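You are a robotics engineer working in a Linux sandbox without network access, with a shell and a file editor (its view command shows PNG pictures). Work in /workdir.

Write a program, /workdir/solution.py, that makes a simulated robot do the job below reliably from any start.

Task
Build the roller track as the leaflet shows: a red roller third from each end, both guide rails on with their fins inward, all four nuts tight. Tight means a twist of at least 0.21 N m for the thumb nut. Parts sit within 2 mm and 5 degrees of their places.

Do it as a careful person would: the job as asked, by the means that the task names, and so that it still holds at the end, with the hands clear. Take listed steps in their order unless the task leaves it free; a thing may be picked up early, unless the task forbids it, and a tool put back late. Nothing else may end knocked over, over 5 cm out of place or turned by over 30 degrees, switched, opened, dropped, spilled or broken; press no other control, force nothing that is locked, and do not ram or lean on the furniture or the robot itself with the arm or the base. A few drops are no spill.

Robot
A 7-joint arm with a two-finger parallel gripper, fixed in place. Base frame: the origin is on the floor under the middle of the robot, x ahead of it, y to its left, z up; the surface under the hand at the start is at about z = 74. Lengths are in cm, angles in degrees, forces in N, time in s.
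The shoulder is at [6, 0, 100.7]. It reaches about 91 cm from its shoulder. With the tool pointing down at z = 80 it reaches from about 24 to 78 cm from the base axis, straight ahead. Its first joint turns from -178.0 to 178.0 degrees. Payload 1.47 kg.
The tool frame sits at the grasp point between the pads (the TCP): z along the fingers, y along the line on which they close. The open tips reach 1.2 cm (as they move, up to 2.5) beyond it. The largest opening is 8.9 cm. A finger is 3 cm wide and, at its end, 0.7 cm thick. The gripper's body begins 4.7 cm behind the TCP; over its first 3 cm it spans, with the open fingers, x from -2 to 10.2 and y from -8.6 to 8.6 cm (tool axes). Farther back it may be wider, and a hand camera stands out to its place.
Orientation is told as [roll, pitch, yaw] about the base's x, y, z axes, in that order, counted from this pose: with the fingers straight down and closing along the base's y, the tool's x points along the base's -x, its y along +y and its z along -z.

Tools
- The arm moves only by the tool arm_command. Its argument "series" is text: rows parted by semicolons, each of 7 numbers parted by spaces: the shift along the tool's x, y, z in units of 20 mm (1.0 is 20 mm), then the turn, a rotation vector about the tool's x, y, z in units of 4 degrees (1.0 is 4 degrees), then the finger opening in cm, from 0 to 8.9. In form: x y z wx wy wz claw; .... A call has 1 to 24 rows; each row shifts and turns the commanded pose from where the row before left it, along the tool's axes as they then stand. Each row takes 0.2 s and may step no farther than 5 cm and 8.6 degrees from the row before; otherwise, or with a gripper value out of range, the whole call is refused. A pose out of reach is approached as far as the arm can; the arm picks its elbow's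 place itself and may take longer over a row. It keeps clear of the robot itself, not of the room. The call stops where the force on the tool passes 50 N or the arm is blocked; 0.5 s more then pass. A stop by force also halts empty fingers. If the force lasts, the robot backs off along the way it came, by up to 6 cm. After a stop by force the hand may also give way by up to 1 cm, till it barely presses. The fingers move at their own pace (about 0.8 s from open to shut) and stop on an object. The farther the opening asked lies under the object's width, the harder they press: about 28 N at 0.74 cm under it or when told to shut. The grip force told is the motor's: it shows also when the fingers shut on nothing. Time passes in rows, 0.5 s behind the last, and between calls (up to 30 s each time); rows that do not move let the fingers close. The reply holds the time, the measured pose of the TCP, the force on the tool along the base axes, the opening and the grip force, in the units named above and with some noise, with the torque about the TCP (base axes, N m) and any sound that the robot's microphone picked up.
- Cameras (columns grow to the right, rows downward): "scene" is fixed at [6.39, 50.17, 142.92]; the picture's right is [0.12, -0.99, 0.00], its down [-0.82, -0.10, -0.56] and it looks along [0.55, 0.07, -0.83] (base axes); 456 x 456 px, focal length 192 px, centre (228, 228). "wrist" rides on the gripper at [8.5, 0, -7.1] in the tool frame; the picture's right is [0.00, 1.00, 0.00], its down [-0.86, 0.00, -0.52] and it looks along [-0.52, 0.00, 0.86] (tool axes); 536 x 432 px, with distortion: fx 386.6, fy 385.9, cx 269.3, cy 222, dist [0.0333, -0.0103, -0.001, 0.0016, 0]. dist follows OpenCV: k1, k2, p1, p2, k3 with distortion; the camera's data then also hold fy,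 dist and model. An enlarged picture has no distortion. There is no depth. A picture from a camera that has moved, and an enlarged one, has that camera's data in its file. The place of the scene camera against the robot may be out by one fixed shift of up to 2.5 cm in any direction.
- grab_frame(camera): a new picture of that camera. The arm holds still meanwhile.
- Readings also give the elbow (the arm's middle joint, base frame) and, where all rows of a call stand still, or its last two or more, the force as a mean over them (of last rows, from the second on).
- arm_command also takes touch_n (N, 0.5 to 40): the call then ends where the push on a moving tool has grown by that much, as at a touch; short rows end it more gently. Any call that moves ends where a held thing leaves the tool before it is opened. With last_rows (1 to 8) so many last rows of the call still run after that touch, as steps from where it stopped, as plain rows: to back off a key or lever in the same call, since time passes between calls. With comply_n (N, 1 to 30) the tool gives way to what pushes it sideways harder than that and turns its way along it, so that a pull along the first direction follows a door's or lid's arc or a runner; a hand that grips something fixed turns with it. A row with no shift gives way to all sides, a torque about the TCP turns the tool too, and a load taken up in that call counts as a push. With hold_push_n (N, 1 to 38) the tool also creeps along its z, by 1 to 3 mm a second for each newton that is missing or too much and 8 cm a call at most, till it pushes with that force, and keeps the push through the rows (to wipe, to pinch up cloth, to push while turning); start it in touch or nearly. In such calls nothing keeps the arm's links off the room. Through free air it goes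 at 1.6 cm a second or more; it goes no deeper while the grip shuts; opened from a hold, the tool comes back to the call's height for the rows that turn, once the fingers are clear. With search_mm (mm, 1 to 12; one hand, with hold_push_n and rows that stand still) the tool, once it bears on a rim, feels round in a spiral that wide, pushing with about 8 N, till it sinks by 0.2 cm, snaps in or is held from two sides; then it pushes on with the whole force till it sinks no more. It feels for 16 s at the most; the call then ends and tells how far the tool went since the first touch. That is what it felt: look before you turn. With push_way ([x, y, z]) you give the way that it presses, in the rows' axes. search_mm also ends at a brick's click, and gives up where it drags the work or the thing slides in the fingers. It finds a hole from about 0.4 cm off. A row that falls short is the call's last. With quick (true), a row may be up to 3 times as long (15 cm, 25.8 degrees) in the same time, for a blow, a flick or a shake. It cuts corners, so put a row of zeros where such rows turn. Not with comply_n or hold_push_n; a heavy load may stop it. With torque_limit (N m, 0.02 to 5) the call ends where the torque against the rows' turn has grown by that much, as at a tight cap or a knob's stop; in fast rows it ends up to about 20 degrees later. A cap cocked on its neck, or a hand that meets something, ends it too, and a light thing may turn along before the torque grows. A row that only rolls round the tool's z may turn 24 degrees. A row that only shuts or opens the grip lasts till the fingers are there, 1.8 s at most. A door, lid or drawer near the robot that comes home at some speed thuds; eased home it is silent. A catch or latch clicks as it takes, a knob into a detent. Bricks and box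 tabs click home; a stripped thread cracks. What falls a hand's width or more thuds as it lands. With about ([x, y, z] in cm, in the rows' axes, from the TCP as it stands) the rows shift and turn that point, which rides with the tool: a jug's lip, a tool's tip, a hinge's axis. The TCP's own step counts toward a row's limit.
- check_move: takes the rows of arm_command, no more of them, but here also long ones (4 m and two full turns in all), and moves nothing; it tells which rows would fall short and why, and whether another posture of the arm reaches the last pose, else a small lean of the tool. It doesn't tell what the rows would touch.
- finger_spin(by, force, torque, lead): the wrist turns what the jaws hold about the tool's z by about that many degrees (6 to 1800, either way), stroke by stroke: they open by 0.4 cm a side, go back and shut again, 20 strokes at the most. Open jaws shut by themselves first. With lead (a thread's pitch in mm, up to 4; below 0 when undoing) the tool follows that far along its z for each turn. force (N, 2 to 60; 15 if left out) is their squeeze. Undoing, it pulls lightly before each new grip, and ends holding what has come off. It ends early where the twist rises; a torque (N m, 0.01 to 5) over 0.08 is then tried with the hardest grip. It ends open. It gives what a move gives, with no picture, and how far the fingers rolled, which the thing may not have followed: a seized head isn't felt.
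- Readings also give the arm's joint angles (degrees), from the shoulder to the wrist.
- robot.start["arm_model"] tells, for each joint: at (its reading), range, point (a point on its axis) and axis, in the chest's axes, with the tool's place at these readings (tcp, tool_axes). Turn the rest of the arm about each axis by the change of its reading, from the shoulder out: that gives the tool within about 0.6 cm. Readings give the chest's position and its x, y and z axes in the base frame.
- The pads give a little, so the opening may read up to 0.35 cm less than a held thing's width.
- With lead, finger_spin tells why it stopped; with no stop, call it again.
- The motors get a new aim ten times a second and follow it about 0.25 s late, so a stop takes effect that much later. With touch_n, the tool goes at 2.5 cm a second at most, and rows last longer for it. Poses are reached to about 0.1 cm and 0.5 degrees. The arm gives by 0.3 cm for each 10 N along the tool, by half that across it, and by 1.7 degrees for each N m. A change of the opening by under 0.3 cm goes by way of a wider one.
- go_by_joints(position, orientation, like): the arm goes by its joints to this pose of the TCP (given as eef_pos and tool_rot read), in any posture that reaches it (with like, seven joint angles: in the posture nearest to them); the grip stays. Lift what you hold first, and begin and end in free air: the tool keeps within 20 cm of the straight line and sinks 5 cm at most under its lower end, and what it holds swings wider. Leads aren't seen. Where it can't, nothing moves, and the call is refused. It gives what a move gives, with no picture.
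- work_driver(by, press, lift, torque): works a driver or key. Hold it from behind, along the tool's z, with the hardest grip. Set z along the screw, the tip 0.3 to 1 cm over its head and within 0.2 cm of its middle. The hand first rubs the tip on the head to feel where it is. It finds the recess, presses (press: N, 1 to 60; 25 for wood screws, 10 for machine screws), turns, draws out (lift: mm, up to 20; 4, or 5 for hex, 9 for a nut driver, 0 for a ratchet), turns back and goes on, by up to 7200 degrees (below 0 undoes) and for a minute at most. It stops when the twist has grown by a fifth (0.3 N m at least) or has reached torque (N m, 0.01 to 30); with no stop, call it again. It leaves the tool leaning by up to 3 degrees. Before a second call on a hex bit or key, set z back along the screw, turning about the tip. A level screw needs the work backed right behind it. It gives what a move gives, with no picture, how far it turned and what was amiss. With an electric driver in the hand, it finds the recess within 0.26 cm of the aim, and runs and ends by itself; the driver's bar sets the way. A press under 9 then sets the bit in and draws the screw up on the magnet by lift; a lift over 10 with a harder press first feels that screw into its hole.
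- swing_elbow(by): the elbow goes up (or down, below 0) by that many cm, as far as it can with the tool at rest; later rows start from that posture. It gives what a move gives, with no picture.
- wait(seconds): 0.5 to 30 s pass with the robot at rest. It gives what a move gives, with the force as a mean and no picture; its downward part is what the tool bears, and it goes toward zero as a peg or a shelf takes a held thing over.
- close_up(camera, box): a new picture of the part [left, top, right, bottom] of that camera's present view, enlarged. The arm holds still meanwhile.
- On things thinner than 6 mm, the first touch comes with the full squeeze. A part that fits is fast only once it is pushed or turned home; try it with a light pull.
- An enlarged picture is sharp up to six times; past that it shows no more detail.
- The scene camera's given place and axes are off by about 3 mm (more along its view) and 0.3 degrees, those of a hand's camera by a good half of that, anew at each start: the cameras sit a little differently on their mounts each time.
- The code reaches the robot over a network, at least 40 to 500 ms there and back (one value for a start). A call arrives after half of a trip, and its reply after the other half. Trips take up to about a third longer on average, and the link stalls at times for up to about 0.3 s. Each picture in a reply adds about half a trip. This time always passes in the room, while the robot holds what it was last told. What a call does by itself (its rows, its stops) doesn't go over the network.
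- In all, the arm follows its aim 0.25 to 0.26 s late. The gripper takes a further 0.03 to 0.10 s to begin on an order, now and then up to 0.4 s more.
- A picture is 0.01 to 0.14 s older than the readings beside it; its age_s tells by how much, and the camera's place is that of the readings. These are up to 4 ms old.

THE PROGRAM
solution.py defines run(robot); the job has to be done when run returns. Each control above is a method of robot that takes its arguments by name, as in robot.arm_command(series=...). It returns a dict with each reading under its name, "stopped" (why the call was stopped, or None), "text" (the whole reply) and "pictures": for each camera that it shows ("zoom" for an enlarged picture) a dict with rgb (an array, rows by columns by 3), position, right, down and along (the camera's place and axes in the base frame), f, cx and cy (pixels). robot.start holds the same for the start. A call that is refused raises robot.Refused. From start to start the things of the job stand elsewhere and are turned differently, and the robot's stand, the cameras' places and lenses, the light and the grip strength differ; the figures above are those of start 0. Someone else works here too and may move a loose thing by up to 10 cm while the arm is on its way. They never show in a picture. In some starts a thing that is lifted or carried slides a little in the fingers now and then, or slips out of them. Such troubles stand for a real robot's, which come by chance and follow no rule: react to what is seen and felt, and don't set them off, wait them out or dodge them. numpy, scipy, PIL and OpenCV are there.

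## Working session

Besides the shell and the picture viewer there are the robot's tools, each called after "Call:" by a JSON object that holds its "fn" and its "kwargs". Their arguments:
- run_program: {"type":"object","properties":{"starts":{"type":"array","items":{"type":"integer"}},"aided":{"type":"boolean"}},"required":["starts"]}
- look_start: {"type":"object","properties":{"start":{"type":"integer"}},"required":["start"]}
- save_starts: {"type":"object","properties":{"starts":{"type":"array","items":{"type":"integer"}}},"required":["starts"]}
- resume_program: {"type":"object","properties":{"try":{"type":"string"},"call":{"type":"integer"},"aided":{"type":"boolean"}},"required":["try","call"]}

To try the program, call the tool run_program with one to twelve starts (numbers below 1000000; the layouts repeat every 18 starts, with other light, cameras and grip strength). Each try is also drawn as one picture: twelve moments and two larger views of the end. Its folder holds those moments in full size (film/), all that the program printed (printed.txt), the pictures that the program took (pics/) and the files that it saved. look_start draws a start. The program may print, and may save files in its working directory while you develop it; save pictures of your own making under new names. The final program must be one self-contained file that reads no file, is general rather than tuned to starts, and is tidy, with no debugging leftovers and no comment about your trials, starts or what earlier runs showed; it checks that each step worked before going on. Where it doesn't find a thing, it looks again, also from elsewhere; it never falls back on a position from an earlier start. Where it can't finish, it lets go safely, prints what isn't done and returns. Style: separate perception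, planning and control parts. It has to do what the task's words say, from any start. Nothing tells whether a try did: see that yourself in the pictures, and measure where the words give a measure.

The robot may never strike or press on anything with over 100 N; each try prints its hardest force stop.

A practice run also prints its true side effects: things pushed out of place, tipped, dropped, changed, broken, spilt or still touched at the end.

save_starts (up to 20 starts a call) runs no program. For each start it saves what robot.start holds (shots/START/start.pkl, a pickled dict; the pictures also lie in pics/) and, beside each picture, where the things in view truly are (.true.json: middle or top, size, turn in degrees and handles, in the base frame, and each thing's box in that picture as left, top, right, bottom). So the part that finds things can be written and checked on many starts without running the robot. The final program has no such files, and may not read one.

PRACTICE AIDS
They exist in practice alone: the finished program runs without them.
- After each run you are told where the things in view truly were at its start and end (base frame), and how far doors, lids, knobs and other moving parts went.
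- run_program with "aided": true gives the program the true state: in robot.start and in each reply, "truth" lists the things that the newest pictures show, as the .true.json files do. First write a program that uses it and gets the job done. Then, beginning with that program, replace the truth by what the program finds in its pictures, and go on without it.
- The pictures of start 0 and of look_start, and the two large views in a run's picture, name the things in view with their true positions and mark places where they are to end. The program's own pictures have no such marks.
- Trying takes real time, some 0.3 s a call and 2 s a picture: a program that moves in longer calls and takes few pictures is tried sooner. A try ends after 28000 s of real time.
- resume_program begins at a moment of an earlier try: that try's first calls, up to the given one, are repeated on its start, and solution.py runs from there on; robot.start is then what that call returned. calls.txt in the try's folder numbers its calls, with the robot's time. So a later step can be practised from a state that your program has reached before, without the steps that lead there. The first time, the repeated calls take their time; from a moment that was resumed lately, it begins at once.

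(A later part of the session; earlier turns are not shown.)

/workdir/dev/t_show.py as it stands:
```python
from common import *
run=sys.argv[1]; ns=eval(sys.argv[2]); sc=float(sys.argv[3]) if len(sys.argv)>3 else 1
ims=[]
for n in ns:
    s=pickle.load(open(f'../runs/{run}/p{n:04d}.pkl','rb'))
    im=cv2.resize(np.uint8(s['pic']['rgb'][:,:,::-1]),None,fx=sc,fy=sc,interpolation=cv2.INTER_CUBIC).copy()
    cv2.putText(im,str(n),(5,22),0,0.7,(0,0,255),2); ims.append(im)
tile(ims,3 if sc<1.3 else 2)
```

Call:
{"fn": "run_program", "kwargs": {"starts": [39,49,51,20]}}

```text
start 39: the program ran to its end; ended at 1524 s after 621 calls; force stops 0; side effects: none; picture: runs/021_start39/film.png
truly, at the start (base frame, cm): roller middle [20.8, 45.0, 75.6], turned -36.0 degrees; roller middle [23.5, 43.1, 75.6], turned -36.0 degrees; brake roller middle [31.5, 37.3, 75.6], turned -36.0 degrees; roller middle [26.1, 41.2, 75.6], turned -36.0 degrees; roller middle [28.8, 39.3, 75.6], turned -36.0 degrees; roller middle [58.3, 1.1, 75.6], turned -59.0 degrees; roller middle [59.9, -1.6, 75.6], turned -59.0 degrees; brake roller middle [56.6, 4.0, 75.6], turned -59.0 degrees; roller middle [61.6, -4.5, 75.6], turned -59.0 degrees; roller middle [63.3, -7.4, 75.6], turned -59.0 degrees; guide rail middle [54.0, 31.3, 75.1], turned -45.0 degrees; guide rail middle [59.2, 34.9, 75.1], turned 139.0 degrees; thumb nut middle [49.4, 53.1, 74.7], turned -143.0 degrees; thumb nut middle [33.4, 57.9, 74.7], turned 15.0 degrees; thumb nut middle [72.8, 19.4, 74.7], turned -154.0 degrees; thumb nut middle [80.0, 10.4, 74.7], turned 35.0 degrees
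truly, at the end (base frame, cm): roller middle [37.5, 32.9, 76.8], turned -45.0 degrees; roller middle [39.5, 31.1, 76.8], turned -45.0 degrees; brake roller middle [41.2, 29.2, 76.8], turned -45.0 degrees; roller middle [43.0, 27.4, 76.8], turned -45.0 degrees; roller middle [44.9, 25.5, 76.8], turned -45.0 degrees; roller middle [46.8, 23.7, 76.8], turned 135.0 degrees; roller middle [48.5, 21.9, 76.8], turned -45.0 degrees; brake roller middle [50.4, 20.1, 76.8], turned -45.0 degrees; roller middle [54.2, 16.4, 76.8], turned -45.0 degrees; roller middle [52.3, 18.2, 76.8], turned -45.0 degrees; guide rail middle [50.8, 29.5, 78.8], turned -45.0 degrees; guide rail middle [40.9, 19.7, 78.8], turned 135.0 degrees; thumb nut middle [30.4, 29.7, 79.3], turned 166.0 degrees; thumb nut middle [61.2, 19.5, 79.3], turned 135.0 degrees; thumb nut middle [50.9, 9.2, 79.3], turned 65.0 degrees; thumb nut middle [40.7, 40.0, 79.3], turned -65.0 degrees
black roller in slot 6: the part slipped out of the fingers
black roller in slot 9: the part slipped out of the fingers
black roller in slot 10: the part slipped out of the fingers
near guide rail: the part slipped out of the fingers
far guide rail: the part slipped out of the fingers
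far guide rail: the part is not seen in its place
near left nut: the fingers did not close on the part
far left nut: the part slipped out of the fingers
The roller track is built.

start 49: the program ran to its end; ended at 987 s after 386 calls; force stops 0; side effects: none; picture: runs/021_start49/film.png
truly, at the start (base frame, cm): roller middle [11.9, 45.5, 75.6], turned -37.0 degrees; roller middle [14.5, 43.5, 75.6], turned -37.0 degrees; brake roller middle [22.3, 37.5, 75.6], turned -37.0 degrees; roller middle [17.1, 41.5, 75.6], turned -37.0 degrees; roller middle [19.7, 39.5, 75.6], turned -37.0 degrees; roller middle [55.7, 6.8, 75.6], turned -58.0 degrees; roller middle [57.4, 4.0, 75.6], turned -58.0 degrees; brake roller middle [54.0, 9.6, 75.6], turned -58.0 degrees; roller middle [59.1, 1.2, 75.6], turned -58.0 degrees; roller middle [60.9, -1.7, 75.6], turned -58.0 degrees; guide rail middle [53.4, 35.7, 75.1], turned -45.0 degrees; guide rail middle [57.8, 40.3, 75.1], turned 135.0 degrees; thumb nut middle [32.0, 20.0, 74.7], turned 76.0 degrees; thumb nut middle [40.4, 60.4, 74.7], turned 49.0 degrees; thumb nut middle [66.9, 15.5, 74.7], turned 106.0 degrees; roller rest middle [17.1, 41.5, 74.9], turned -37.0 degrees
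truly, at the end (base frame, cm): roller middle [34.0, 36.4, 76.8], turned -45.0 degrees; roller middle [35.9, 34.6, 76.8], turned -45.0 degrees; brake roller middle [37.7, 32.7, 76.8], turned -45.0 degrees; roller middle [39.5, 30.9, 76.8], turned -45.0 degrees; roller middle [41.4, 29.1, 76.8], turned -45.0 degrees; roller middle [43.2, 27.3, 76.8], turned -45.0 degrees; roller middle [45.0, 25.4, 76.8], turned -45.0 degrees; brake roller middle [46.9, 23.6, 76.8], turned -45.0 degrees; roller middle [48.8, 21.8, 76.8], turned -45.0 degrees; roller middle [50.5, 19.8, 76.8], turned 135.0 degrees; guide rail middle [53.6, 35.9, 75.1], turned -45.0 degrees; guide rail middle [54.6, 37.8, 75.4], turned 135.0 degrees; thumb nut middle [32.0, 20.0, 74.7], turned 76.0 degrees; thumb nut middle [66.9, 15.5, 74.7], turned 106.0 degrees; leaflet middle [75.1, 47.6, 87.3], turned -48.0 degrees; roller rest middle [16.9, 41.6, 74.9], turned -38.0 degrees
black roller in slot 10: the part slipped out of the fingers
near guide rail: the part slipped out of the fingers
near guide rail: the fingers met something on the way down
near guide rail: the fingers met something on the way down
near guide rail: the fingers met something on the way down
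near guide rail: the fingers met something on the way down
near guide rail: the fingers met something on the way down
near guide rail: no loose rail is to be seen
near guide rail: the fingers met something on the way down
Stopped: gave up on the near guide rail
Not done: near guide rail, far guide rail, near left nut, near right nut, far left nut, far right nut.

start 51: the program ran to its end; ended at 1518 s after 621 calls; force stops 0; side effects: none; picture: runs/021_start51/film.png
truly, at the start (base frame, cm): roller middle [44.5, 28.4, 75.6], turned -87.0 degrees; roller middle [44.7, 25.1, 75.6], turned -87.0 degrees; brake roller middle [45.3, 15.2, 75.6], turned -87.0 degrees; roller middle [44.9, 21.8, 75.6], turned -87.0 degrees; roller middle [45.1, 18.5, 75.6], turned -87.0 degrees; roller middle [45.7, -29.2, 75.6], turned -62.0 degrees; roller middle [47.2, -32.0, 75.6], turned -62.0 degrees; brake roller middle [44.1, -26.3, 75.6], turned -62.0 degrees; roller middle [48.7, -35.0, 75.6], turned -62.0 degrees; roller middle [50.3, -37.9, 75.6], turned -62.0 degrees; guide rail middle [65.6, -8.1, 75.1], turned -90.0 degrees; guide rail middle [70.5, -7.3, 75.1], turned 88.0 degrees; thumb nut middle [67.6, -29.8, 74.7], turned 44.0 degrees; thumb nut middle [65.5, -43.6, 74.7], turned -142.0 degrees; roller rest middle [47.2, -32.1, 74.9], turned -62.0 degrees
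truly, at the end (base frame, cm): roller middle [54.9, 6.7, 76.8], turned -90.0 degrees; roller middle [54.7, 4.1, 76.8], turned -90.0 degrees; brake roller middle [54.9, 1.5, 76.8], turned -90.0 degrees; roller middle [54.9, -1.1, 76.8], turned -90.0 degrees; roller middle [54.8, -3.7, 76.8], turned -90.0 degrees; roller middle [54.8, -6.3, 76.8], turned -90.0 degrees; roller middle [54.9, -8.9, 76.8], turned -90.0 degrees; guide rail middle [61.9, -5.0, 78.8], turned -90.0 degrees; guide rail middle [47.8, -5.1, 78.8], turned 90.0 degrees; thumb nut middle [47.5, 9.5, 79.3], turned 5.0 degrees; roller rest middle [44.8, 22.1, 74.9], turned -86.0 degrees; leaflet middle [87.2, 7.8, 87.3], turned -95.0 degrees
black roller in slot 10: the part slipped out of the fingers
near guide rail: the part slipped out of the fingers
far guide rail: the part slipped out of the fingers
near left nut: the part slipped out of the fingers
near left nut: the part is not seen in its place
near right nut: the part slipped out of the fingers
near right nut: the fingers met something on the way down
The roller track is built.

start 20: the program ran to its end; ended at 1411 s after 643 calls; force stops 0; side effects: none; picture: runs/021_start20/film.png
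truly, at the start (base frame, cm): roller middle [39.8, 27.8, 75.6], turned -89.0 degrees; roller middle [39.8, 24.5, 75.6], turned -89.0 degrees; brake roller middle [39.9, 14.6, 75.6], turned -89.0 degrees; roller middle [39.8, 21.2, 75.6], turned -89.0 degrees; roller middle [39.9, 17.9, 75.6], turned -89.0 degrees; roller middle [34.5, -30.2, 75.6], turned -92.0 degrees; roller middle [34.4, -33.4, 75.6], turned -92.0 degrees; brake roller middle [34.6, -26.9, 75.6], turned -92.0 degrees; roller middle [34.2, -36.7, 75.6], turned -92.0 degrees; roller middle [34.1, -40.1, 75.6], turned -92.0 degrees; guide rail middle [56.2, -4.5, 75.1], turned -83.0 degrees; guide rail middle [62.7, -5.0, 75.1], turned 90.0 degrees; thumb nut middle [55.4, 24.4, 74.7], turned 31.0 degrees; thumb nut middle [53.9, 19.1, 74.7], turned 100.0 degrees; thumb nut middle [44.8, -29.0, 74.7], turned -120.0 degrees; thumb nut middle [61.4, -44.3, 74.7], turned -136.0 degrees
truly, at the end (base frame, cm): roller middle [44.8, 6.7, 76.8], turned -90.0 degrees; roller middle [44.8, 4.1, 76.8], turned -90.0 degrees; brake roller middle [44.8, 1.5, 76.8], turned 90.0 degrees; roller middle [44.8, -3.8, 76.8], turned 90.0 degrees; roller middle [44.9, -1.1, 76.8], turned -90.0 degrees; roller middle [44.9, -6.3, 76.8], turned -90.0 degrees; roller middle [44.8, -8.9, 76.8], turned -90.0 degrees; brake roller middle [44.8, -11.5, 76.8], turned -90.0 degrees; roller middle [44.8, -14.1, 76.8], turned -90.0 degrees; roller middle [44.8, -16.7, 76.8], turned -90.0 degrees; guide rail middle [51.8, -5.0, 78.8], turned -90.0 degrees; guide rail middle [37.8, -5.0, 78.8], turned 90.0 degrees; thumb nut middle [37.5, -19.5, 79.3], turned 125.0 degrees; thumb nut middle [52.1, -19.5, 79.3], turned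 26.0 degrees; roller rest middle [34.3, -33.1, 74.9], turned -92.0 degrees; roller rest middle [39.8, 21.5, 74.9], turned -89.0 degrees
red roller in slot 3: the part slipped out of the fingers
black roller in slot 5: the part slipped out of the fingers
black roller in slot 9: the part slipped out of the fingers
near guide rail: the part slipped out of the fingers
far guide rail: the part slipped out of the fingers
near right nut: the part slipped out of the fingers
far left nut: the part slipped out of the fingers
far right nut: the part slipped out of the fingers
far right nut: the part slipped out of the fingers
far right nut: the part slipped out of the fingers
The roller track is built.
```

```bash
cd /workdir/dev; cat lg.sh; grep -n "guide rail" /workdir/runs/021_start49/log.txt | head -3; awk '/===== near guide rail 0/{f=1} f' /workdir/runs/021_start49/log.txt | cut -c1-230 | head -120
```

```text
#!/bin/bash
grep -E "^#|grab_frame" /workdir/runs/$1/log.txt | awk '/grab_frame/{n=$1;next}{print n,$0}' | grep -vE "${2:-held|free|miss|check}" | sed 's/np.float64//g; s/# //' | cut -c1-${3:-170}
325:# ===== near guide rail 0
350:# ===== near guide rail 1
370:# ===== near guide rail 2
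# ===== near guide rail 0
218 arm_co 10  t 444.2 [58.14, 40.59, 100.33] [0.1, 22.0, -141.7] F [0.5, -0.1, 0.3] T [-0.05, -0.01, -0.03] g 8.87 0.0 J [50, 21, -15, 92, 8, 46, -5]  {'mean force': [0.29, 0.55, 0.0]}
219 grab_frame {'camera': 'wrist'} 
# hint [57.613, 40.035, 74.042] 0.972 [([53.5, 35.8, 74.0], 0.89), ([57.5, 40.0, 74.0], 1.0)]
220 arm_co 15  t 452.3 [64.05, 35.15, 84.43] [0.2, -0.1, 135.3] F [-0.6, 0.2, -0.2] T [0.02, -0.02, -0.01] g 8.87 0.0 J [46, 53, -26, 63, 22, 69, 66]  {'mean force': [0.08, 0.1, -0.2]}
221 grab_frame {'camera': 'wrist'} 
# refit [57.582, 39.992, 74.472] tilt 1.716 dev 0.499 sup 0.968
222 arm_co 6  t 454.8 [60.98, 37.16, 89.02] [-0.1, -0.1, 138.1] F [0.3, -0.2, 0.4] T [-0.02, 0.02, -0.04] g 8.87 0.1 J [50, 46, -26, 67, 20, 71, 66]  {'mean force': [-0.1, -0.32, 0.12]}
223 grab_frame {'camera': 'wrist'} 
224 arm_co 24  t 460.8 [55.71, 44.19, 89.08] [-0.1, -0.1, -61.9] F [-0.1, 0.0, -0.9] T [0.01, 0.0, 0.02] g 8.87 0.2 J [45, 44, -6, 66, 4, 70, -79]  {'mean force': [0.35, 0.48, 0.01]}
225 arm_co 1  t 461.7 [55.7, 44.17, 89.07] [-0.1, -0.1, -61.9] F [-1.1, 0.4, -0.1] T [0.01, 0.02, -0.02] g 8.87 0.1 J [45, 44, -6, 66, 4, 70, -78]  {'mean force': [-0.3, 0.36, -0.17]}
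226 grab_frame {'camera': 'wrist'} 
# rolls [(178, np.float64(0.94), np.float64(37.9)), (178, np.float64(0.94), np.float64(37.9)), (178, np.float64(0.94), np.float64(37.8)), (178, np.float64(0.94), np.float64(37.6)), (3, np.float64(0.95), np.float64(37.1)), (3, np.f
# refit [57.56, 39.979, 74.175] tilt 2.697 dev 0.155 sup 0.947
# grasp [64.034, 35.149, 77.242] tw -76.063 lean 0.0 1.9 0.357 None
227 arm_co 24  t 474.0 [64.19, 35.22, 84.61] [0.1, -0.2, 135.3] F [0.0, 0.3, -0.2] T [-0.01, 0.0, 0.02] g 1.85 0.1 J [46, 53, -27, 62, 23, 70, 66]  {'mean force': [0.35, -0.21, 0.3]}
228 arm_co 1  t 475.0 [64.18, 35.21, 84.61] [0.1, -0.2, 135.4] F [-0.4, 0.6, 0.1] T [-0.02, 0.04, -0.01] g 1.85 0.0 J [46, 53, -27, 62, 23, 70, 66]  {'mean force': [0.09, -0.21, -0.13]}
229 arm_co 4  t 476.6 [63.98, 35.15, 79.15] [0.1, -0.2, 135.4] F [-0.1, -0.1, 0.2] T [0.01, -0.02, 0.01] g 1.85 0.0 J [46, 56, -26, 65, 24, 64, 65]  
230 arm_co 5 {'touch_n': 4} t 478.3 [63.88, 35.23, 77.35] [0.1, -0.2, 135.4] F [0.2, -0.9, 0.3] T [-0.02, 0.0, 0.02] g 1.85 0.1 J [46, 58, -25, 66, 24, 61, 65]  
231 arm_co 1  t 479.5 [63.89, 35.21, 77.3] [0.1, -0.2, 135.2] F [0.3, 0.2, -0.6] T [-0.01, -0.02, -0.06] g 0.71 27.9 J [46, 58, -25, 66, 24, 61, 65]  {'mean force': [0.19, -0.05, -0.14]}
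232 arm_co 7  t 481.8 [59.59, 31.48, 81.6] [0.1, 0.0, 135.4] F [1.1, 0.1, -1.1] T [-0.12, -0.06, -0.02] g 0.68 28.1 J [53, 43, -30, 87, 24, 57, 61]  
# DROP rail 5 16 [2.068, 13.536, 4.275]
233 arm_co 3  t 483.1 [56.46, 29.12, 84.29] [0.0, 0.0, 135.3] F [0.0, 0.0, -0.2] T [0.01, -0.02, -0.02] g 1.83 0.1 J [57, 33, -32, 98, 21, 55, 61]  
234 arm_co 1  t 484.3 [56.48, 29.09, 84.32] [0.1, 0.0, 135.3] F [0.4, 0.8, 0.6] T [-0.03, 0.0, -0.03] g 0.02 23.0 J [57, 33, -32, 98, 21, 55, 61]  {'mean force': [0.17, 0.13, -0.03]}
# SETBACK the part slipped out of the fingers
# ===== near guide rail 1
235 arm_co 15  t 488.1 [37.59, 23.1, 103.91] [-0.3, 22.1, -143.3] F [0.4, 0.1, 0.4] T [0.02, 0.02, 0.01] g 8.88 0.1 J [70, -39, -28, 142, -25, 53, 19]  {'mean force': [-0.27, -0.07, 0.22]}
236 grab_frame {'camera': 'wrist'} 
237 arm_co 9  t 493.7 [50.7, 34.26, 100.17] [0.1, 22.0, -142.2] F [0.6, 0.5, 0.6] T [0.0, 0.04, 0.0] g 8.88 0.0 J [80, 3, -43, 117, 3, 39, -2]  {'mean force': [0.59, 0.22, -0.19]}
238 grab_frame {'camera': 'wrist'} 
# hint [50.127, 33.823, 74.042] 1.0 [([53.7, 36.0, 74.0], 0.76)]
239 arm_co 5  t 500.4 [53.88, 35.98, 100.16] [0.1, 22.1, -142.8] F [0.2, 0.7, -0.4] T [0.01, 0.02, 0.03] g 8.88 0.1 J [80, 12, -46, 108, 13, 42, -9]  {'mean force': [0.43, 0.43, 0.19]}
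240 grab_frame {'camera': 'wrist'} 
# hint [53.716, 36.02, 74.042] 0.763 [([53.7, 36.0, 74.0], 0.72)]
241 arm_co 15  t 508.1 [58.4, 29.65, 84.34] [0.1, -0.2, 134.9] F [0.7, 0.9, -0.9] T [-0.04, 0.01, 0.02] g 8.88 0.1 J [65, 43, -47, 91, 35, 62, 54]  {'mean force': [-0.18, -0.11, -0.24]}
242 grab_frame {'camera': 'wrist'} 
# refit [53.773, 36.052, 74.189] tilt 1.635 dev 0.179 sup 0.802
# grasp [58.58, 29.559, 77.242] tw -74.699 lean 0.0 1.9 0.344 None
243 arm_co 5  t 511.1 [58.45, 29.66, 84.37] [0.0, -0.2, 135.0] F [0.1, 0.2, 0.4] T [0.02, 0.02, -0.01] g 1.84 0.1 J [65, 43, -47, 91, 35, 62, 54]  {'mean force': [-0.13, 0.23, -0.14]}
244 arm_co 4  t 512.6 [58.59, 29.77, 79.39] [-0.2, -0.2, 135.0] F [-0.2, 1.4, 4.1] T [0.04, 0.01, 0.02] g 1.84 0.1 J [64, 48, -45, 92, 39, 57, 52]  
245 arm_co 2  t 513.8 [58.57, 29.73, 79.38] [-0.4, -0.1, 134.8] F [-1.9, 1.2, 6.7] T [0.08, -0.01, 0.02] g 1.84 0.2 J [64, 48, -45, 92, 39, 56, 52]  
246 arm_co 2  t 515.0 [58.55, 29.69, 79.38] [-0.4, -0.1, 134.8] F [-1.6, 1.9, 6.8] T [0.09, -0.01, 0.05] g 1.84 0.1 J [64, 48, -45, 92, 39, 56, 52]  
247 arm_co 6 {'touch_n': 4} t 516.4 [58.72, 29.7, 79.38] [-0.8, 0.0, 134.8] F [0.6, -0.9, 2.1] T [0.01, 0.05, 0.0] g 1.84 0.1 J [64, 47, -45, 92, 39, 56, 52] stopped in row 3: the force on the tool changed by as much as was asked;
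# SETBACK the fingers met something on the way down
248 arm_co 4  t 517.9 [58.51, 29.75, 85.28] [-0.7, -0.1, 134.8] F [0.6, 0.1, 0.3] T [-0.01, -0.01, 0.01] g 1.84 0.0 J [66, 42, -48, 91, 34, 62, 54]  
# ===== near guide rail 2
249 arm_co 15  t 522.3 [37.41, 23.29, 104.08] [0.0, 22.1, -143.7] F [-0.6, 0.4, -0.7] T [0.01, 0.01, -0.02] g 8.87 0.0 J [88, -46, -39, 141, -39, 60, 31]  {'mean force': [-0.4, -0.49, 0.18]}
250 grab_frame {'camera': 'wrist'} 
251 arm_co 10  t 528.1 [54.0, 36.08, 100.38] [-0.2, 21.8, -143.3] F [0.3, -0.1, -0.1] T [-0.03, 0.01, 0.0] g 8.87 0.1 J [156, -21, -111, 106, -29, 46, 19]  {'mean force': [0.64, 0.38, -0.02]}
252 grab_frame {'camera': 'wrist'} 
# hint [53.741, 36.024, 74.042] 0.72 [([53.7, 36.0, 74.0], 0.75)]
253 arm_co 17  t 537.5 [47.25, 40.98, 84.59] [0.0, 0.3, -45.6] F [0.5, 0.9, 0.9] T [0.0, -0.02, -0.02] g 8.87 0.0 J [175, -52, -113, 95, -51, 69, -60]  {'mean force': [0.16, 0.05, -0.16]}
254 grab_frame {'camera': 'wrist'} 
# refit [53.758, 36.086, 74.276] tilt 1.456 dev 0.245 sup 0.824
# grasp [47.333, 40.987, 77.242] tw 89.709 lean 0.0 1.9 0.497 None
255 arm_co 5  t 540.5 [47.25, 40.97, 84.6] [0.0, 0.3, -45.6] F [0.0, 0.0, 0.9] T [0.0, -0.01, 0.01] g 1.87 0.1 J [175, -52, -113, 95, -51, 69, -60]  {'mean force': [-0.22, 0.01, -0.08]}
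256 arm_co 4  t 542.1 [47.26, 41.07, 79.39] [0.2, 0.2, -45.6] F [0.6, -1.4, 5.2] T [-0.06, -0.07, 0.03] g 1.85 0.1 J [175, -59, -114, 96, -59, 66, -56]  
257 arm_co 6 {'touch_n': 4} t 543.4 [47.26, 41.14, 79.37] [0.4, 0.1, -45.6] F [0.5, -0.7, 3.0] T [-0.02, 0.0, -0.03] g 1.87 0.0 J [175, -59, -114, 97, -59, 66, -56] stopped in row 3: the force on the tool changed by as much as was
# SETBACK the fingers met something on the way down
258 arm_co 4  t 545.0 [47.36, 40.98, 85.46] [-0.2, 0.2, -45.6] F [0.2, -0.3, -0.5] T [0.02, 0.01, 0.02] g 1.87 0.1 J [174, -55, -108, 94, -54, 73, -58]  
# ===== near guide rail 3
259 arm_co 17  t 549.8 [37.64, 23.28, 104.03] [0.0, 21.4, -143.3] F [-0.9, -0.4, -0.5] T [-0.01, 0.0, 0.01] g 8.9 0.0 J [90, -47, -41, 140, -40, 62, 31]  {'mean force': [-0.16, -0.03, 0.02]}
260 grab_frame {'camera': 'wrist'} 
261 arm_co 4  t 554.5 [40.52, 26.26, 103.62] [0.1, 24.6, -135.2] F [-0.3, 1.0, -0.4] T [-0.01, 0.02, 0.0] g 8.9 0.1 J [96, -43, -49, 137, -41, 54, 23]  
262 go_by_ 1 {'position': [40.4951729521526, 26.308452243043664, 103.45806302138293], 'orientation': [0.0, 25.00000000000002, -135.0451579115941], 'like': [np.float64(37.33169885682922), -20, 0, 120, 0, 50, 0]} t 556.8 [40.51, 26.
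263 arm_co 9  t 559.4 [54.02, 35.89, 100.28] [-0.2, 22.2, -143.1] F [0.2, 0.0, 0.4] T [0.0, -0.02, -0.02] g 8.9 0.1 J [26, 9, 11, 108, -2, 41, 1]  {'mean force': [0.52, 0.13, 0.08]}
264 grab_frame {'camera': 'wrist'} 
# hint [53.722, 36.049, 74.042] 0.753 [([53.7, 36.1, 74.2], 0.76)]
265 arm_co 15  t 568.5 [58.47, 29.49, 84.45] [-1.1, 0.2, 134.7] F [-0.2, -0.1, -0.5] T [-0.01, 0.0, -0.06] g 8.9 0.1 J [31, 32, -2, 94, 1, 53, 74]  {'mean force': [0.15, -0.1, 0.07]}
266 grab_frame {'camera': 'wrist'} 
# refit [53.776, 36.036, 74.278] tilt 0.86 dev 0.255 sup 0.847
# grasp [58.596, 29.563, 77.242] tw -74.727 lean 0.0 1.9 2.345 None
267 arm_co 5  t 571.6 [58.5, 29.51, 84.49] [-0.1, 0.0, 134.7] F [0.3, -0.9, 0.0] T [0.02, 0.01, 0.02] g 1.9 0.1 J [31, 32, -2, 93, 1, 55, 74]  {'mean force': [-0.04, -0.31, -0.04]}
268 arm_co 4  t 573.1 [58.57, 29.6, 79.45] [-0.2, 0.0, 134.7] F [-1.3, -0.7, 3.0] T [-0.02, -0.02, 0.0] g 1.9 0.0 J [31, 37, -2, 94, 1, 48, 74]  
269 arm_co 6 {'touch_n': 4} t 574.5 [58.62, 29.65, 79.42] [-0.7, 0.0, 134.7] F [0.2, -0.7, 3.3] T [0.01, -0.03, 0.01] g 1.9 0.1 J [31, 37, -2, 95, 2, 48, 74] stopped in row 3: the force on the tool changed by as much as was asked;
# SETBACK the fingers met something on the way down
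270 arm_co 4  t 576.1 [58.65, 29.55, 85.23] [0.0, -0.1, 134.8] F [0.6, -0.5, -0.2] T [0.02, 0.0, -0.02] g 1.9 0.0 J [31, 32, -2, 92, 1, 56, 74]  
# ===== near guide rail 4
271 arm_co 15  t 580.4 [37.65, 23.65, 104.09] [-0.1, 21.3, -143.8] F [0.0, 0.2, -0.2] T [0.03, 0.0, -0.01] g 8.88 0.2 J [38, -33, -1, 142, -1, 50, 1]  {'mean force': [-0.39, 0.15, 0.54]}
272 grab_frame {'camera': 'wrist'} 
273 arm_co 10  t 586.0 [54.08, 36.17, 100.15] [-0.1, 21.4, -143.3] F [0.3, -0.2, -0.4] T [0.04, 0.01, 0.02] g 8.88 0.1 J [38, 9, -1, 107, 0, 42, 0]  {'mean force': [0.87, 0.34, -0.06]}
274 grab_frame {'camera': 'wrist'} 
# hint [53.761, 36.03, 74.042] 0.756 [([53.8, 36.0, 74.0], 0.76)]
275 arm_co 17  t 595.3 [47.33, 40.97, 84.51] [-0.4, 0.0, -45.3] F [1.1, -0.4, -0.1] T [0.01, -0.02, -0.01] g 8.88 0.1 J [35, 30, 11, 98, -7, 54, -86]  {'mean force': [-0.12, -0.01, -0.01]}
276 grab_frame {'camera': 'wrist'} 
# refit [53.765, 36.102, 74.286] tilt 1.156 dev 0.256 sup 0.833
# grasp [47.341, 41.004, 77.242] tw 89.692 lean 0.0 1.9 2.497 None
277 arm_co 5  t 598.2 [47.33, 40.97, 84.51] [-0.4, 0.0, -45.3] F [-0.8, 0.0, -1.0] T [0.0, 0.02, 0.0] g 1.85 0.1 J [35, 30, 11, 98, -7, 54, -86]  {'mean force': [0.28, -0.27, 0.21]}
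278 arm_co 4  t 599.8 [47.33, 41.03, 79.42] [-0.4, 0.0, -45.4] F [-1.0, -0.6, 4.4] T [0.03, -0.04, -0.01] g 1.85 0.0 J [35, 34, 11, 100, -8, 47, -84]  
279 arm_co 6 {'touch_n': 4} t 601.3 [47.39, 41.1, 79.4] [-0.4, 0.1, -45.4] F [-0.9, -0.9, 2.3] T [-0.01, -0.04, -0.04] g 1.92 0.1 J [35, 34, 11, 99, -8, 47, -84] stopped in row 3: the force on the tool changed by as much as was as
# SETBACK the fingers met something on the way down
280 arm_co 4  t 602.8 [47.28, 41.09, 85.23] [-0.6, 0.1, -45.5] F [-0.2, -0.3, 0.3] T [0.03, -0.01, 0.01] g 1.89 0.1 J [34, 29, 12, 97, -7, 55, -85]  
# ===== near guide rail 5
281 arm_co 17  t 607.6 [37.46, 23.43, 103.84] [0.2, 22.0, -143.3] F [0.0, -0.3, -0.4] T [0.0, 0.03, -0.02] g 8.9 0.1 J [22, -35, 12, 143, 10, 49, -8]  {'mean force': [-0.13, -0.01, -0.06]}
282 grab_frame {'camera': 'wrist'} 
283 arm_co 10  t 613.5 [53.99, 35.86, 100.17] [0.1, 21.8, -142.9] F [-1.1, -0.5, -0.3] T [-0.01, 0.02, -0.02] g 8.9 0.1 J [19, 9, 19, 108, -4, 41, 3]  {'mean force': [0.57, 0.42, 0.05]}
284 grab_frame {'camera': 'wrist'} 
# hint [53.729, 36.064, 74.042] 0.759 []
285 arm_co 9  t 621.1 [43.21, 28.65, 112.48] [0.0, 37.8, -142.5] F [-0.5, 0.2, -0.1] T [-0.01, -0.03, 0.0] g 8.9 0.1 J [21, -29, 14, 133, 13, 38, -9]  {'mean force': [-0.35, 0.16, 0.13]}
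286 grab_frame {'camera': 'wrist'} 
287 arm_co 11  t 628.9 [20.77, 44.68, 112.61] [0.2, 37.7, -108.2] F [0.4, 0.0, -0.6] T [-0.02, -0.01, 0.0] g 8.9 0.1 J [44, -31, 23, 133, 21, 40, -16]  {'mean force': [0.1, 0.41, 0.26]}
288 grab_frame {'camera': 'wrist'} 
289 arm_co 18  t 640.1 [52.85, 3.2, 112.83] [0.2, 38.2, -176.3] F [0.2, 0.3, 0.3] T [0.0, -0.01, 0.01] g 8.9 0.1 J [2, -28, 2, 134, 1, 37, -1]  {'mean force': [0.45, -0.66, 0.0]}
290 grab_frame {'camera': 'wrist'} 
291 arm_co 9  t 648.9 [47.87, -1.58, 112.77] [0.0, 5.1, 177.6] F [-0.6, 0.6, 0.4] T [-0.01, -0.01, -0.05] g 8.9 0.1 J [-2, -15, 0, 107, 0, 83, 0]  {'mean force': [0.01, -0.44, -0.09]}
292 grab_frame {'camera': 'wrist'} 
293 arm_co 12  t 656.0 [39.02, 25.88, 112.47] [0.2, 4.8, -142.4] F [-0.2, 0.2, 0.2] T [-0.03, 0.01, 0.0] g 8.9 0.2 J [16, -16, 18, 107, 5, 83, -4]  {'mean force': [-0.02, 0.27, -0.04]}
294 grab_frame {'camera': 'wrist'} 
295 arm_co 12  t 662.7 [15.04, 41.1, 112.65] [0.1, 4.7, -102.2] F [0.5, 0.3, 0.0] T [0.01, 0.01, 0.0] g 8.9 0.1 J [34, -18, 36, 106, 11, 84, -10]  {'mean force': [-0.35, 0.22, 0.04]}
296 grab_frame {'camera': 'wrist'} 
297 arm_co 9  t 670.0 [13.32, 57.69, 112.57] [-0.3, 29.7, -97.5] F [0.4, -0.9, 1.7] T [0.0, -0.01, -0.02] g 8.9 0.0 J [35, -3, 46, 105, 4, 48, -2]  {'mean force': [0.25, 0.69, 0.12]}
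298 grab_frame {'camera': 'wrist'} 
299 arm_co 12  t 675.0 [41.1, 46.2, 112.53] [0.0, 29.8, -127.2] F [-0.4, -0.2, -0.3] T [-0.03, 0.0, -0.01] g 8.9 0.0 J [21, -3, 31, 105, 2, 48, -1]  {'mean force': [0.09, -0.16, 0.13]}
300 grab_frame {'camera': 'wrist'} 
301 arm_co 9  t 682.4 [53.3, 36.22, 101.28] [0.0, 22.0, -142.7] F [-0.1, -0.4, -0.5] T [-0.02, -0.02, 0.06] g 8.9 0.0 J [15, 8, 24, 108, -5, 43, 4]  {'mean force': [0.19, -0.09, -0.07]}
302 grab_frame {'camera': 'wrist'} 
# hint [53.097, 35.756, 75.032] 0.655 [([53.8, 36.0, 74.0], 0.75)]
303 arm_co 15  t 691.2 [58.56, 29.47, 84.54] [0.3, 0.0, 134.5] F [0.0, 0.7, -0.8] T [-0.03, 0.0, 0.02] g 8.9 0.0 J [23, 33, 8, 92, -6, 56, 78]  {'mean force': [0.14, 0.3, -0.05]}
304 grab_frame {'camera': 'wrist'} 
# refit [53.776, 36.017, 74.219] tilt 0.554 dev 0.219 sup 0.845
```

```bash
cd /workdir/dev; python3 t_show.py 021_start49 '[219,240,242,254,266,284]' 1.2
```

```text
(no output)
```

View /workdir/dev/v.png

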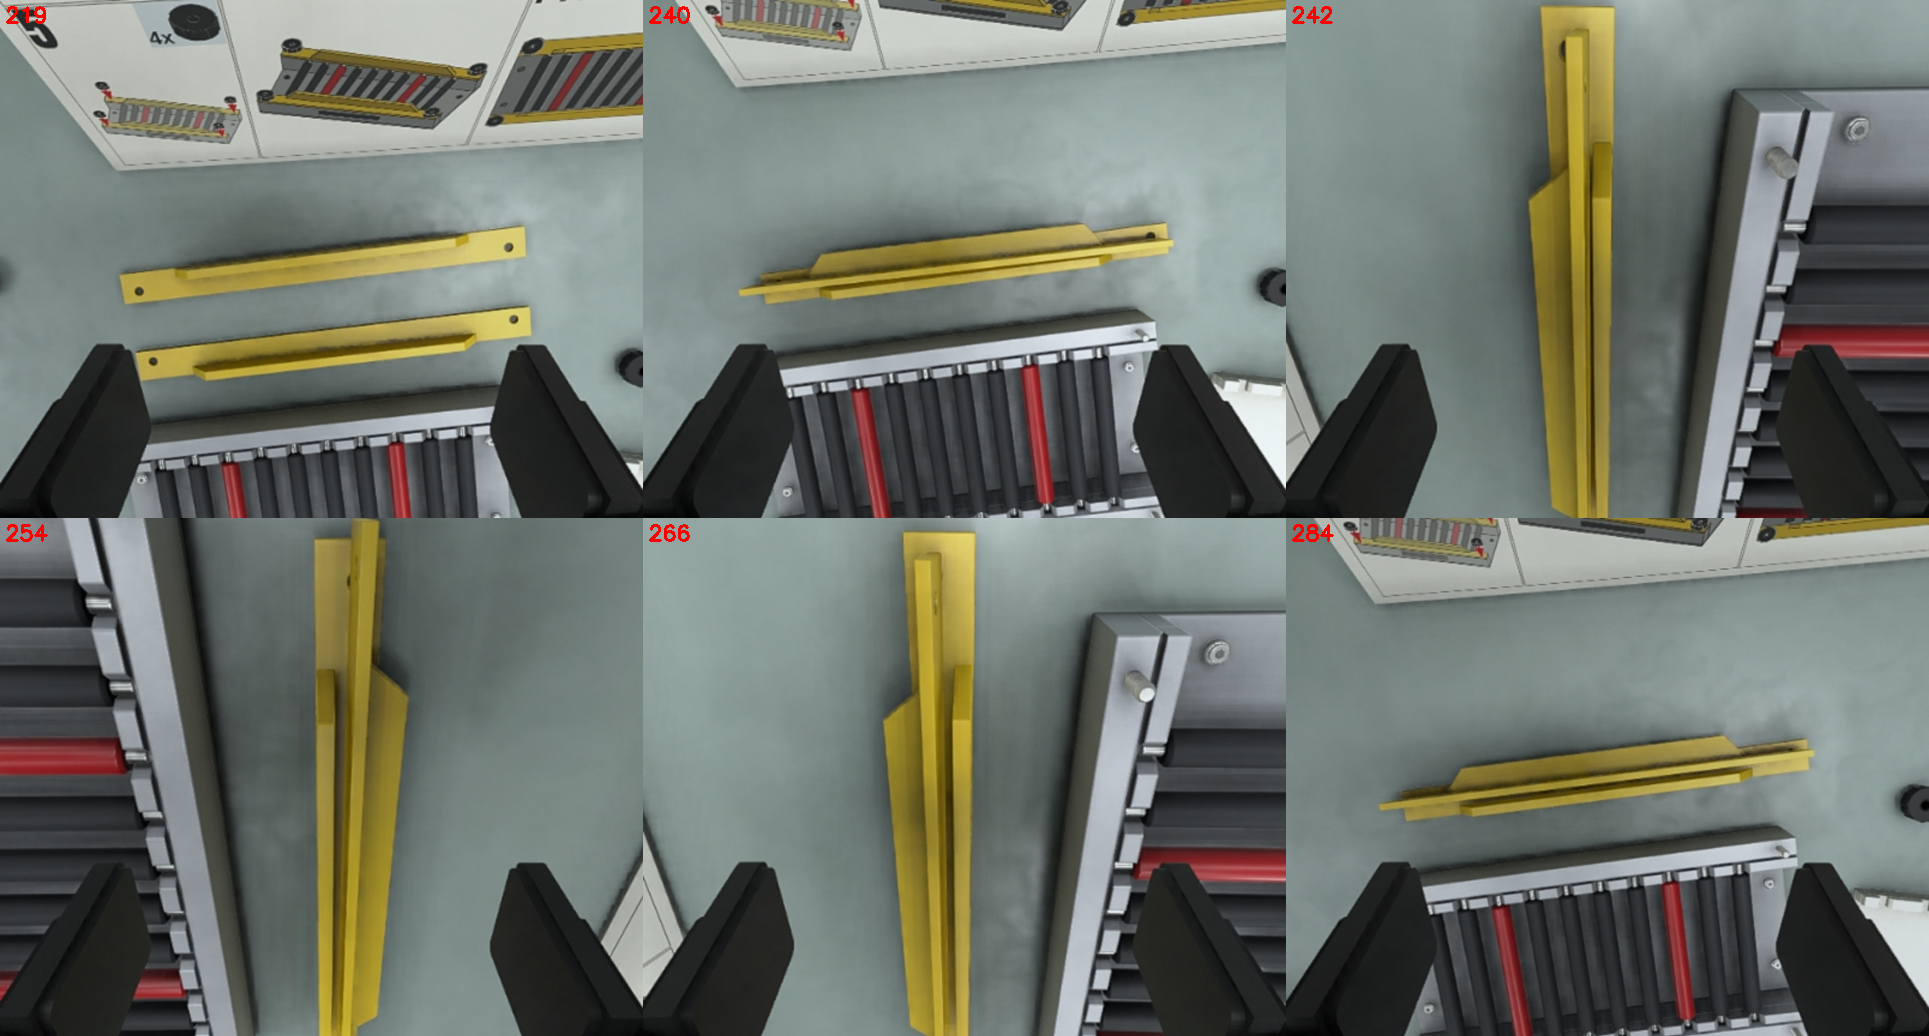

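```bash
cd /workdir/dev; ./lg.sh 021_start39 'free|miss|rolls' 200 | awk '/===== far guide rail 0/{f=1} /===== near right nut 0/{f=0} f'; echo; echo -------51; ./lg.sh 021_start51 'free|miss|rolls|held' 200 | awk '/===== near left nut 0/{f=1} /===== far left nut 0/{f=0} f'
```

```text
340 ===== far guide rail 0
342 hint [54.241, 31.498, 74.01] 1.0 [([54.2, 31.5, 74.0], 0.99)]
342 refit [54.251, 31.519, 74.237] tilt 3.677 dev 0.258 sup 0.961
342 drag [54.655, 31.925, 76.96] [0.711, 0.703, 0.0]
350 hint [54.882, 32.15, 74.01] 0.991 [([55.0, 32.1, 74.0], 0.99)]
352 refit [55.054, 32.11, 74.235] tilt 2.2 dev 0.231 sup 0.99
352 grasp [59.953, 25.696, 77.21] tw -70.027 lean 0.0 1.9 1.122 None
352 DROP rail 2 5 [1.321, 11.738, 6.604]
352 SETBACK the part slipped out of the fingers
352 ===== far guide rail 1
368 hint [51.913, 30.44, 74.01] 1.0 [([55.2, 32.0, 74.0], 0.98)]
370 hint [55.206, 31.998, 74.01] 0.982 [([55.2, 32.0, 74.0], 0.99)]
372 refit [55.249, 32.048, 74.164] tilt 2.477 dev 0.172 sup 0.989
372 grasp [60.253, 25.71, 77.21] tw -68.912 lean 0.0 1.9 0.844 None
379 held rail [-7.907, -1.099, 3.144] was [-7.832, -1.1, 3.144] sup 1.0
379 height 0.431 [[-14.435, -0.046, 0.228], [14.551, 1.647, 0.633]]
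391 check far guide rail 2 sup 0.877 off [0.06, 0.075, 1.595] True
391 SETBACK the part is not seen in its place
391 ===== far guide rail 2
395 hint [51.052, 29.694, 78.665] 0.988 [([51.0, 29.8, 78.7], 0.98)]
397 refit [50.867, 29.76, 78.515] tilt 8.389 dev 5.049 sup 0.993
402 refit [50.874, 29.777, 78.493] tilt 8.912 dev 5.024 sup 0.969
402 grasp [55.529, 22.958, 81.479] tw -69.591 lean 8.912 1.9 0.299 None
408 held rail [-8.079, -1.149, 3.681] was [-8.05, -1.1, 3.681] sup 1.0
408 height 0.411 [[-14.576, -0.057, 0.389], [14.425, 1.436, 0.43]]
418 check far guide rail 2 sup 0.949 off [0.136, 0.04, 0.294] True
422 check near guide rail 2 sup 0.977 off [0.086, 0.029, 0.163] True
424 check far guide rail 2 sup 0.957 off [0.086, 0.019, 0.279] True
424 ===== near left nut 0
426 hint [33.374, 57.934, 74.01] 1.0 [([33.3, 57.9, 74.0], 1.0)]
428 refit [33.364, 57.968, 74.027] nut [(0, (0.02), (0.98), (1.23)), (180, (0.44), (0.92), (1.08))]
428 grasp [33.357, 57.966, 76.76] tw -50.0 lean 0.0 3.9 0.154 None
428 SETBACK the fingers did not close on the part
428 ===== near left nut 1
440 hint [49.422, 53.037, 74.01] 1.0 [([37.9, 62.3, 74.0], 0.92), ([49.4, 53.0, 74.0], 1.0)]
442 refit [49.421, 53.045, 74.041] nut [(0, (0.03), (0.96), (1.22)), (180, (0.5), (0.95), (1.11))]
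442 grasp [49.412, 53.051, 76.76] tw -90.0 lean 0.0 3.4 0.946 None
449 held nut [-0.02, -0.057, 2.51] was [-0.013, -0.0, 2.51] sup 1.0
449 height 0.67 [0.033, -0.021, 0.67]
449 height 0.67 [0.033, -0.021, 0.67]
459 check near left nut 1 sup 0.958 off [0.017, 0.054, 0.082] True

-------51
372 ===== near left nut 0
374 hint [60.716, 14.126, 74.007] 0.944 [([64.3, 28.2, 74.0], 1.0), ([60.7, 14.1, 74.0], 1.0)]
376 refit [60.745, 14.052, 74.005] nut [(0, (-0.0), (0.98), (1.23)), (180, (0.48), (0.94), (1.1))]
376 grasp [60.745, 14.051, 76.757] tw -80.0 lean 0.0 3.9 0.395 None
376 DROP nut 15 18 [-17.851, -10.236, 5.89]
376 SETBACK the part slipped out of the fingers
376 ===== near left nut 1
390 hint [46.623, 10.749, 74.007] 1.0 [([44.7, 12.9, 74.0], 0.92)]
392 hint [44.697, 12.898, 74.007] 0.915 [([44.7, 12.9, 74.0], 0.98)]
394 refit [44.722, 12.884, 74.072] nut [(0, (0.06), (0.9), (1.03)), (180, (0.51), (0.87), (0.95))]
394 grasp [44.696, 12.878, 76.757] tw -10.0 lean 0.0 3.9 2.106 None
402 height 0.79 [-0.062, -0.001, 0.79]
402 height 0.79 [-0.062, -0.001, 0.79]
410 check near left nut 1 sup 0.395 off [0.157, 0.081, 0.007] False
412 check near left nut 2 sup 0.272 off [0.182, 0.083, 0.032] False
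412 SETBACK the part is not seen in its place
412 ===== near left nut 2
416 hint [45.024, 7.766, 74.007] 0.88 [([45.0, 7.7, 74.0], 1.0)]
418 refit [45.044, 7.739, 74.025] nut [(0, (0.02), (0.86), (1.0)), (180, (0.43), (0.85), (0.93))]
420 grasp [44.443, 7.726, 76.788] tw -10.151 lean 5.0 3.9 4.817 -5
435 hint [68.461, 6.984, 74.017] 1.0 [([68.6, 7.1, 74.0], 1.0)]
437 refit [68.607, 7.078, 73.991] nut [(0, (-0.02), (0.96), (1.13)), (180, (0.45), (0.95), (1.06))]
437 grasp [68.61, 7.074, 76.757] tw -60.0 lean 0.0 3.9 0.222 None
445 height 0.65 [0.045, -0.047, 0.65]
445 height 0.65 [0.045, -0.047, 0.65]
452 check near left nut 1 sup 0.965 off [0.056, 0.061, 0.088] True
452 ===== near right nut 0
454 hint [67.649, -29.763, 74.007] 1.0 [([65.6, -43.6, 74.0], 0.98), ([67.7, -29.8, 74.0], 1.0)]
456 refit [67.667, -29.799, 73.976] nut [(0, (-0.03), (0.99), (1.21)), (180, (0.41), (0.94), (1.08))]
456 grasp [67.679, -29.803, 76.757] tw -0.0 lean 0.0 3.9 0.0 None
456 DROP nut 11 14 [17.076, -2.208, 4.92]
456 SETBACK the part slipped out of the fingers
456 ===== near right nut 1
470 hint [49.363, -20.397, 74.007] 1.0 [([52.4, -21.8, 74.0], 1.0)]
472 hint [52.427, -21.775, 74.007] 1.0 [([52.4, -21.8, 74.0], 0.9)]
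474 refit [52.417, -21.776, 74.079] nut [(0, (0.07), (0.95), (1.05)), (180, (0.53), (0.92), (0.99))]
476 grasp [52.445, -22.233, 76.889] tw -59.544 lean 10.0 3.9 6.569 10
476 SETBACK the fingers met something on the way down
476 ===== near right nut 2
485 hint [52.393, -21.75, 74.007] 1.0 [([52.4, -21.8, 74.0], 0.97)]
485 refit [52.463, -21.799, 76.416] nut [(180, (1.01), (0.98), (1.05)), (0, (0.48), (0.98), (1.03))]
490 refit [52.418, -21.761, 74.063] nut [(0, (0.06), (0.92), (1.06)), (2, (0.02), (0.92), (1.03)), (180, (0.51), (0.89), (0.96)), (178, (0.45), (0.9), (0.94))]
490 drag [52.41, -21.767, 77.907] [1.414, -1.414, 0.0]
497 hint [53.824, -23.182, 74.007] 0.966 [([52.5, -21.9, 74.0], 0.86)]
499 hint [65.58, -43.584, 74.007] 0.983 [([65.6, -43.6, 74.0], 1.0)]
501 refit [65.613, -43.579, 74.021] nut [(0, (0.01), (1.0), (1.19)), (180, (0.43), (0.93), (1.07))]
503 grasp [65.991, -43.856, 76.889] tw 0.0 lean 10.0 3.9 4.25 10
517 hint [68.244, -22.97, 73.897] 1.0 [([68.4, -22.9, 74.0], 1.0)]
519 refit [68.385, -22.882, 74.113] nut [(0, (0.11), (0.98), (1.12)), (180, (0.5), (0.98), (1.08))]
519 grasp [68.346, -22.87, 76.757] tw 0.0 lean 0.0 3.9 0.0 None
526 height 0.681 [0.099, 0.022, 0.681]
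526 height 0.681 [0.099, 0.022, 0.681]
534 check near right nut 1 sup 0.957 off [0.046, 0.056, 0.105] True
```

```bash
cd /workdir/dev; ./lg.sh 021_start20 'free|miss|rolls|held' 200 | awk '/===== far right nut 0/{f=1} f' | head -50
```

```text
528 ===== far right nut 0
530 hint [61.437, -44.165, 74.045] 1.0 [([61.4, -44.2, 74.0], 1.0)]
532 refit [61.454, -44.211, 74.05] nut [(0, (0.01), (0.99), (1.2)), (180, (0.42), (0.93), (1.07))]
534 grasp [61.917, -44.58, 76.826] tw 0.0 lean 5.0 3.9 3.625 5
534 DROP nut 4 13 [35.373, 16.256, 3.289]
534 SETBACK the part slipped out of the fingers
534 ===== far right nut 1
547 hint [60.767, -36.491, 74.045] 1.0 [([56.4, -41.1, 74.0], 1.0)]
549 hint [56.371, -41.098, 74.045] 1.0 [([56.3, -41.2, 74.0], 1.0)]
551 refit [56.236, -41.135, 75.531] nut [(180, (0.09), (0.98), (1.14)), (0, (-0.38), (1.0), (1.01))]
556 refit [56.226, -41.127, 75.485] nut [(180, (0.04), (0.97), (1.16)), (176, (-0.04), (0.97), (1.13)), (0, (-0.43), (0.91), (0.91)), (1, (-0.44), (0.91), (0.88))]
558 grasp [56.662, -39.866, 76.754] tw -71.111 lean 60.0 3.9 25.762 -20
558 SETBACK the part slipped out of the fingers
558 ===== far right nut 2
571 hint [55.529, -21.287, 74.045] 1.0 [([55.6, -21.3, 74.0], 1.0)]
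573 refit [55.537, -21.308, 75.462] nut [(180, (0.02), (0.99), (1.15)), (0, (-0.44), (1.0), (1.0))]
578 refit [55.541, -21.316, 75.482] nut [(180, (0.04), (0.95), (1.15)), (177, (-0.03), (0.96), (1.13)), (0, (-0.43), (0.92), (0.93)), (1, (-0.45), (0.92), (0.89))]
578 grasp [55.458, -22.639, 76.754] tw 111.317 lean 60.0 3.4 27.886 -20
590 hint [59.151, -22.606, 75.577] 1.0 [([59.6, -22.4, 75.7], 0.69)]
592 refit [58.598, -22.742, 74.385] nut [(0, (0.34), (0.62), (0.66)), (180, (0.13), (0.5), (0.57))]
597 refit [59.38, -22.41, 75.406] nut [(90, (0.01), (0.99), (1.03)), (90, (0.0), (0.99), (1.03)), (87, (0.04), (0.79), (0.82)), (81, (0.06), (0.78), (0.79))]
597 grasp [57.195, -23.3, 77.067] tw -133.278 lean 20.0 3.9 10.472 60
597 SETBACK the part slipped out of the fingers
597 ===== far right nut 3
610 hint [56.215, -24.027, 74.045] 1.0 [([56.2, -24.1, 74.0], 1.0)]
612 refit [56.223, -24.064, 74.028] nut [(0, (-0.02), (0.96), (1.1)), (180, (0.39), (0.94), (1.04))]
612 grasp [56.229, -24.065, 76.795] tw 0.0 lean 0.0 3.9 0.0 None
618 height 0.66 [0.074, 0.0, 0.66]
618 height 0.66 [0.074, 0.0, 0.66]
626 check far right nut 1 sup 0.939 off [0.079, 0.04, 0.04] True
629 check near left nut 1 sup 0.35 off [0.012, 0.005, 0.0] False
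631 check near left nut 2 sup 0.985 off [0.013, 0.029, 0.014] True
631 check near right nut 1 sup 0.35 off [0.008, 0.006, 0.001] False
633 check near right nut 2 sup 1.0 off [0.026, 0.041, 0.034] True
633 check far left nut 1 sup 1.0 off [0.02, 0.043, 0.038] True
633 check far right nut 1 sup 1.0 off [0.017, 0.031, 0.006] True
635 check red roller in slot 3 1 sup 1.0 off [0.041, 0.027, 0.079] True
635 check red roller in slot 8 1 sup 1.0 off [0.033, 0.017, 0.085] True
635 check black roller in slot 5 1 sup 0.875 off [0.017, 0.011, 0.065] True
635 check black roller in slot 6 1 sup 0.947 off [0.071, 0.018, 0.025] True
635 check black roller in slot 4 1 sup 0.885 off [0.069, 0.01, 0.026] True
635 check black roller in slot 7 1 sup 1.0 off [0.014, 0.036, 0.031] True
635 check black roller in slot 2 1 sup 0.989 off [0.011, 0.035, 0.041] True
635 check black roller in slot 9 1 sup 0.99 off [0.013, 0.035, 0.016] True
635 check black roller in slot 1 1 sup 0.979 off [0.011, 0.058, 0.11] True
635 check black roller in slot 10 1 sup 0.979 off [0.023, 0.019, 0.038] True
637 check near guide rail 2 sup 0.862 off [0.027, 0.011, 0.276] True
639 check far guide rail 2 sup 0.713 off [0.087, 0.035, 0.215] True
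639 check near left nut 1 sup 0.3 off [0.001, 0.015, 0.007] False
641 check near left nut 2 sup 1.0 off [0.019, 0.019, 0.035] True
```

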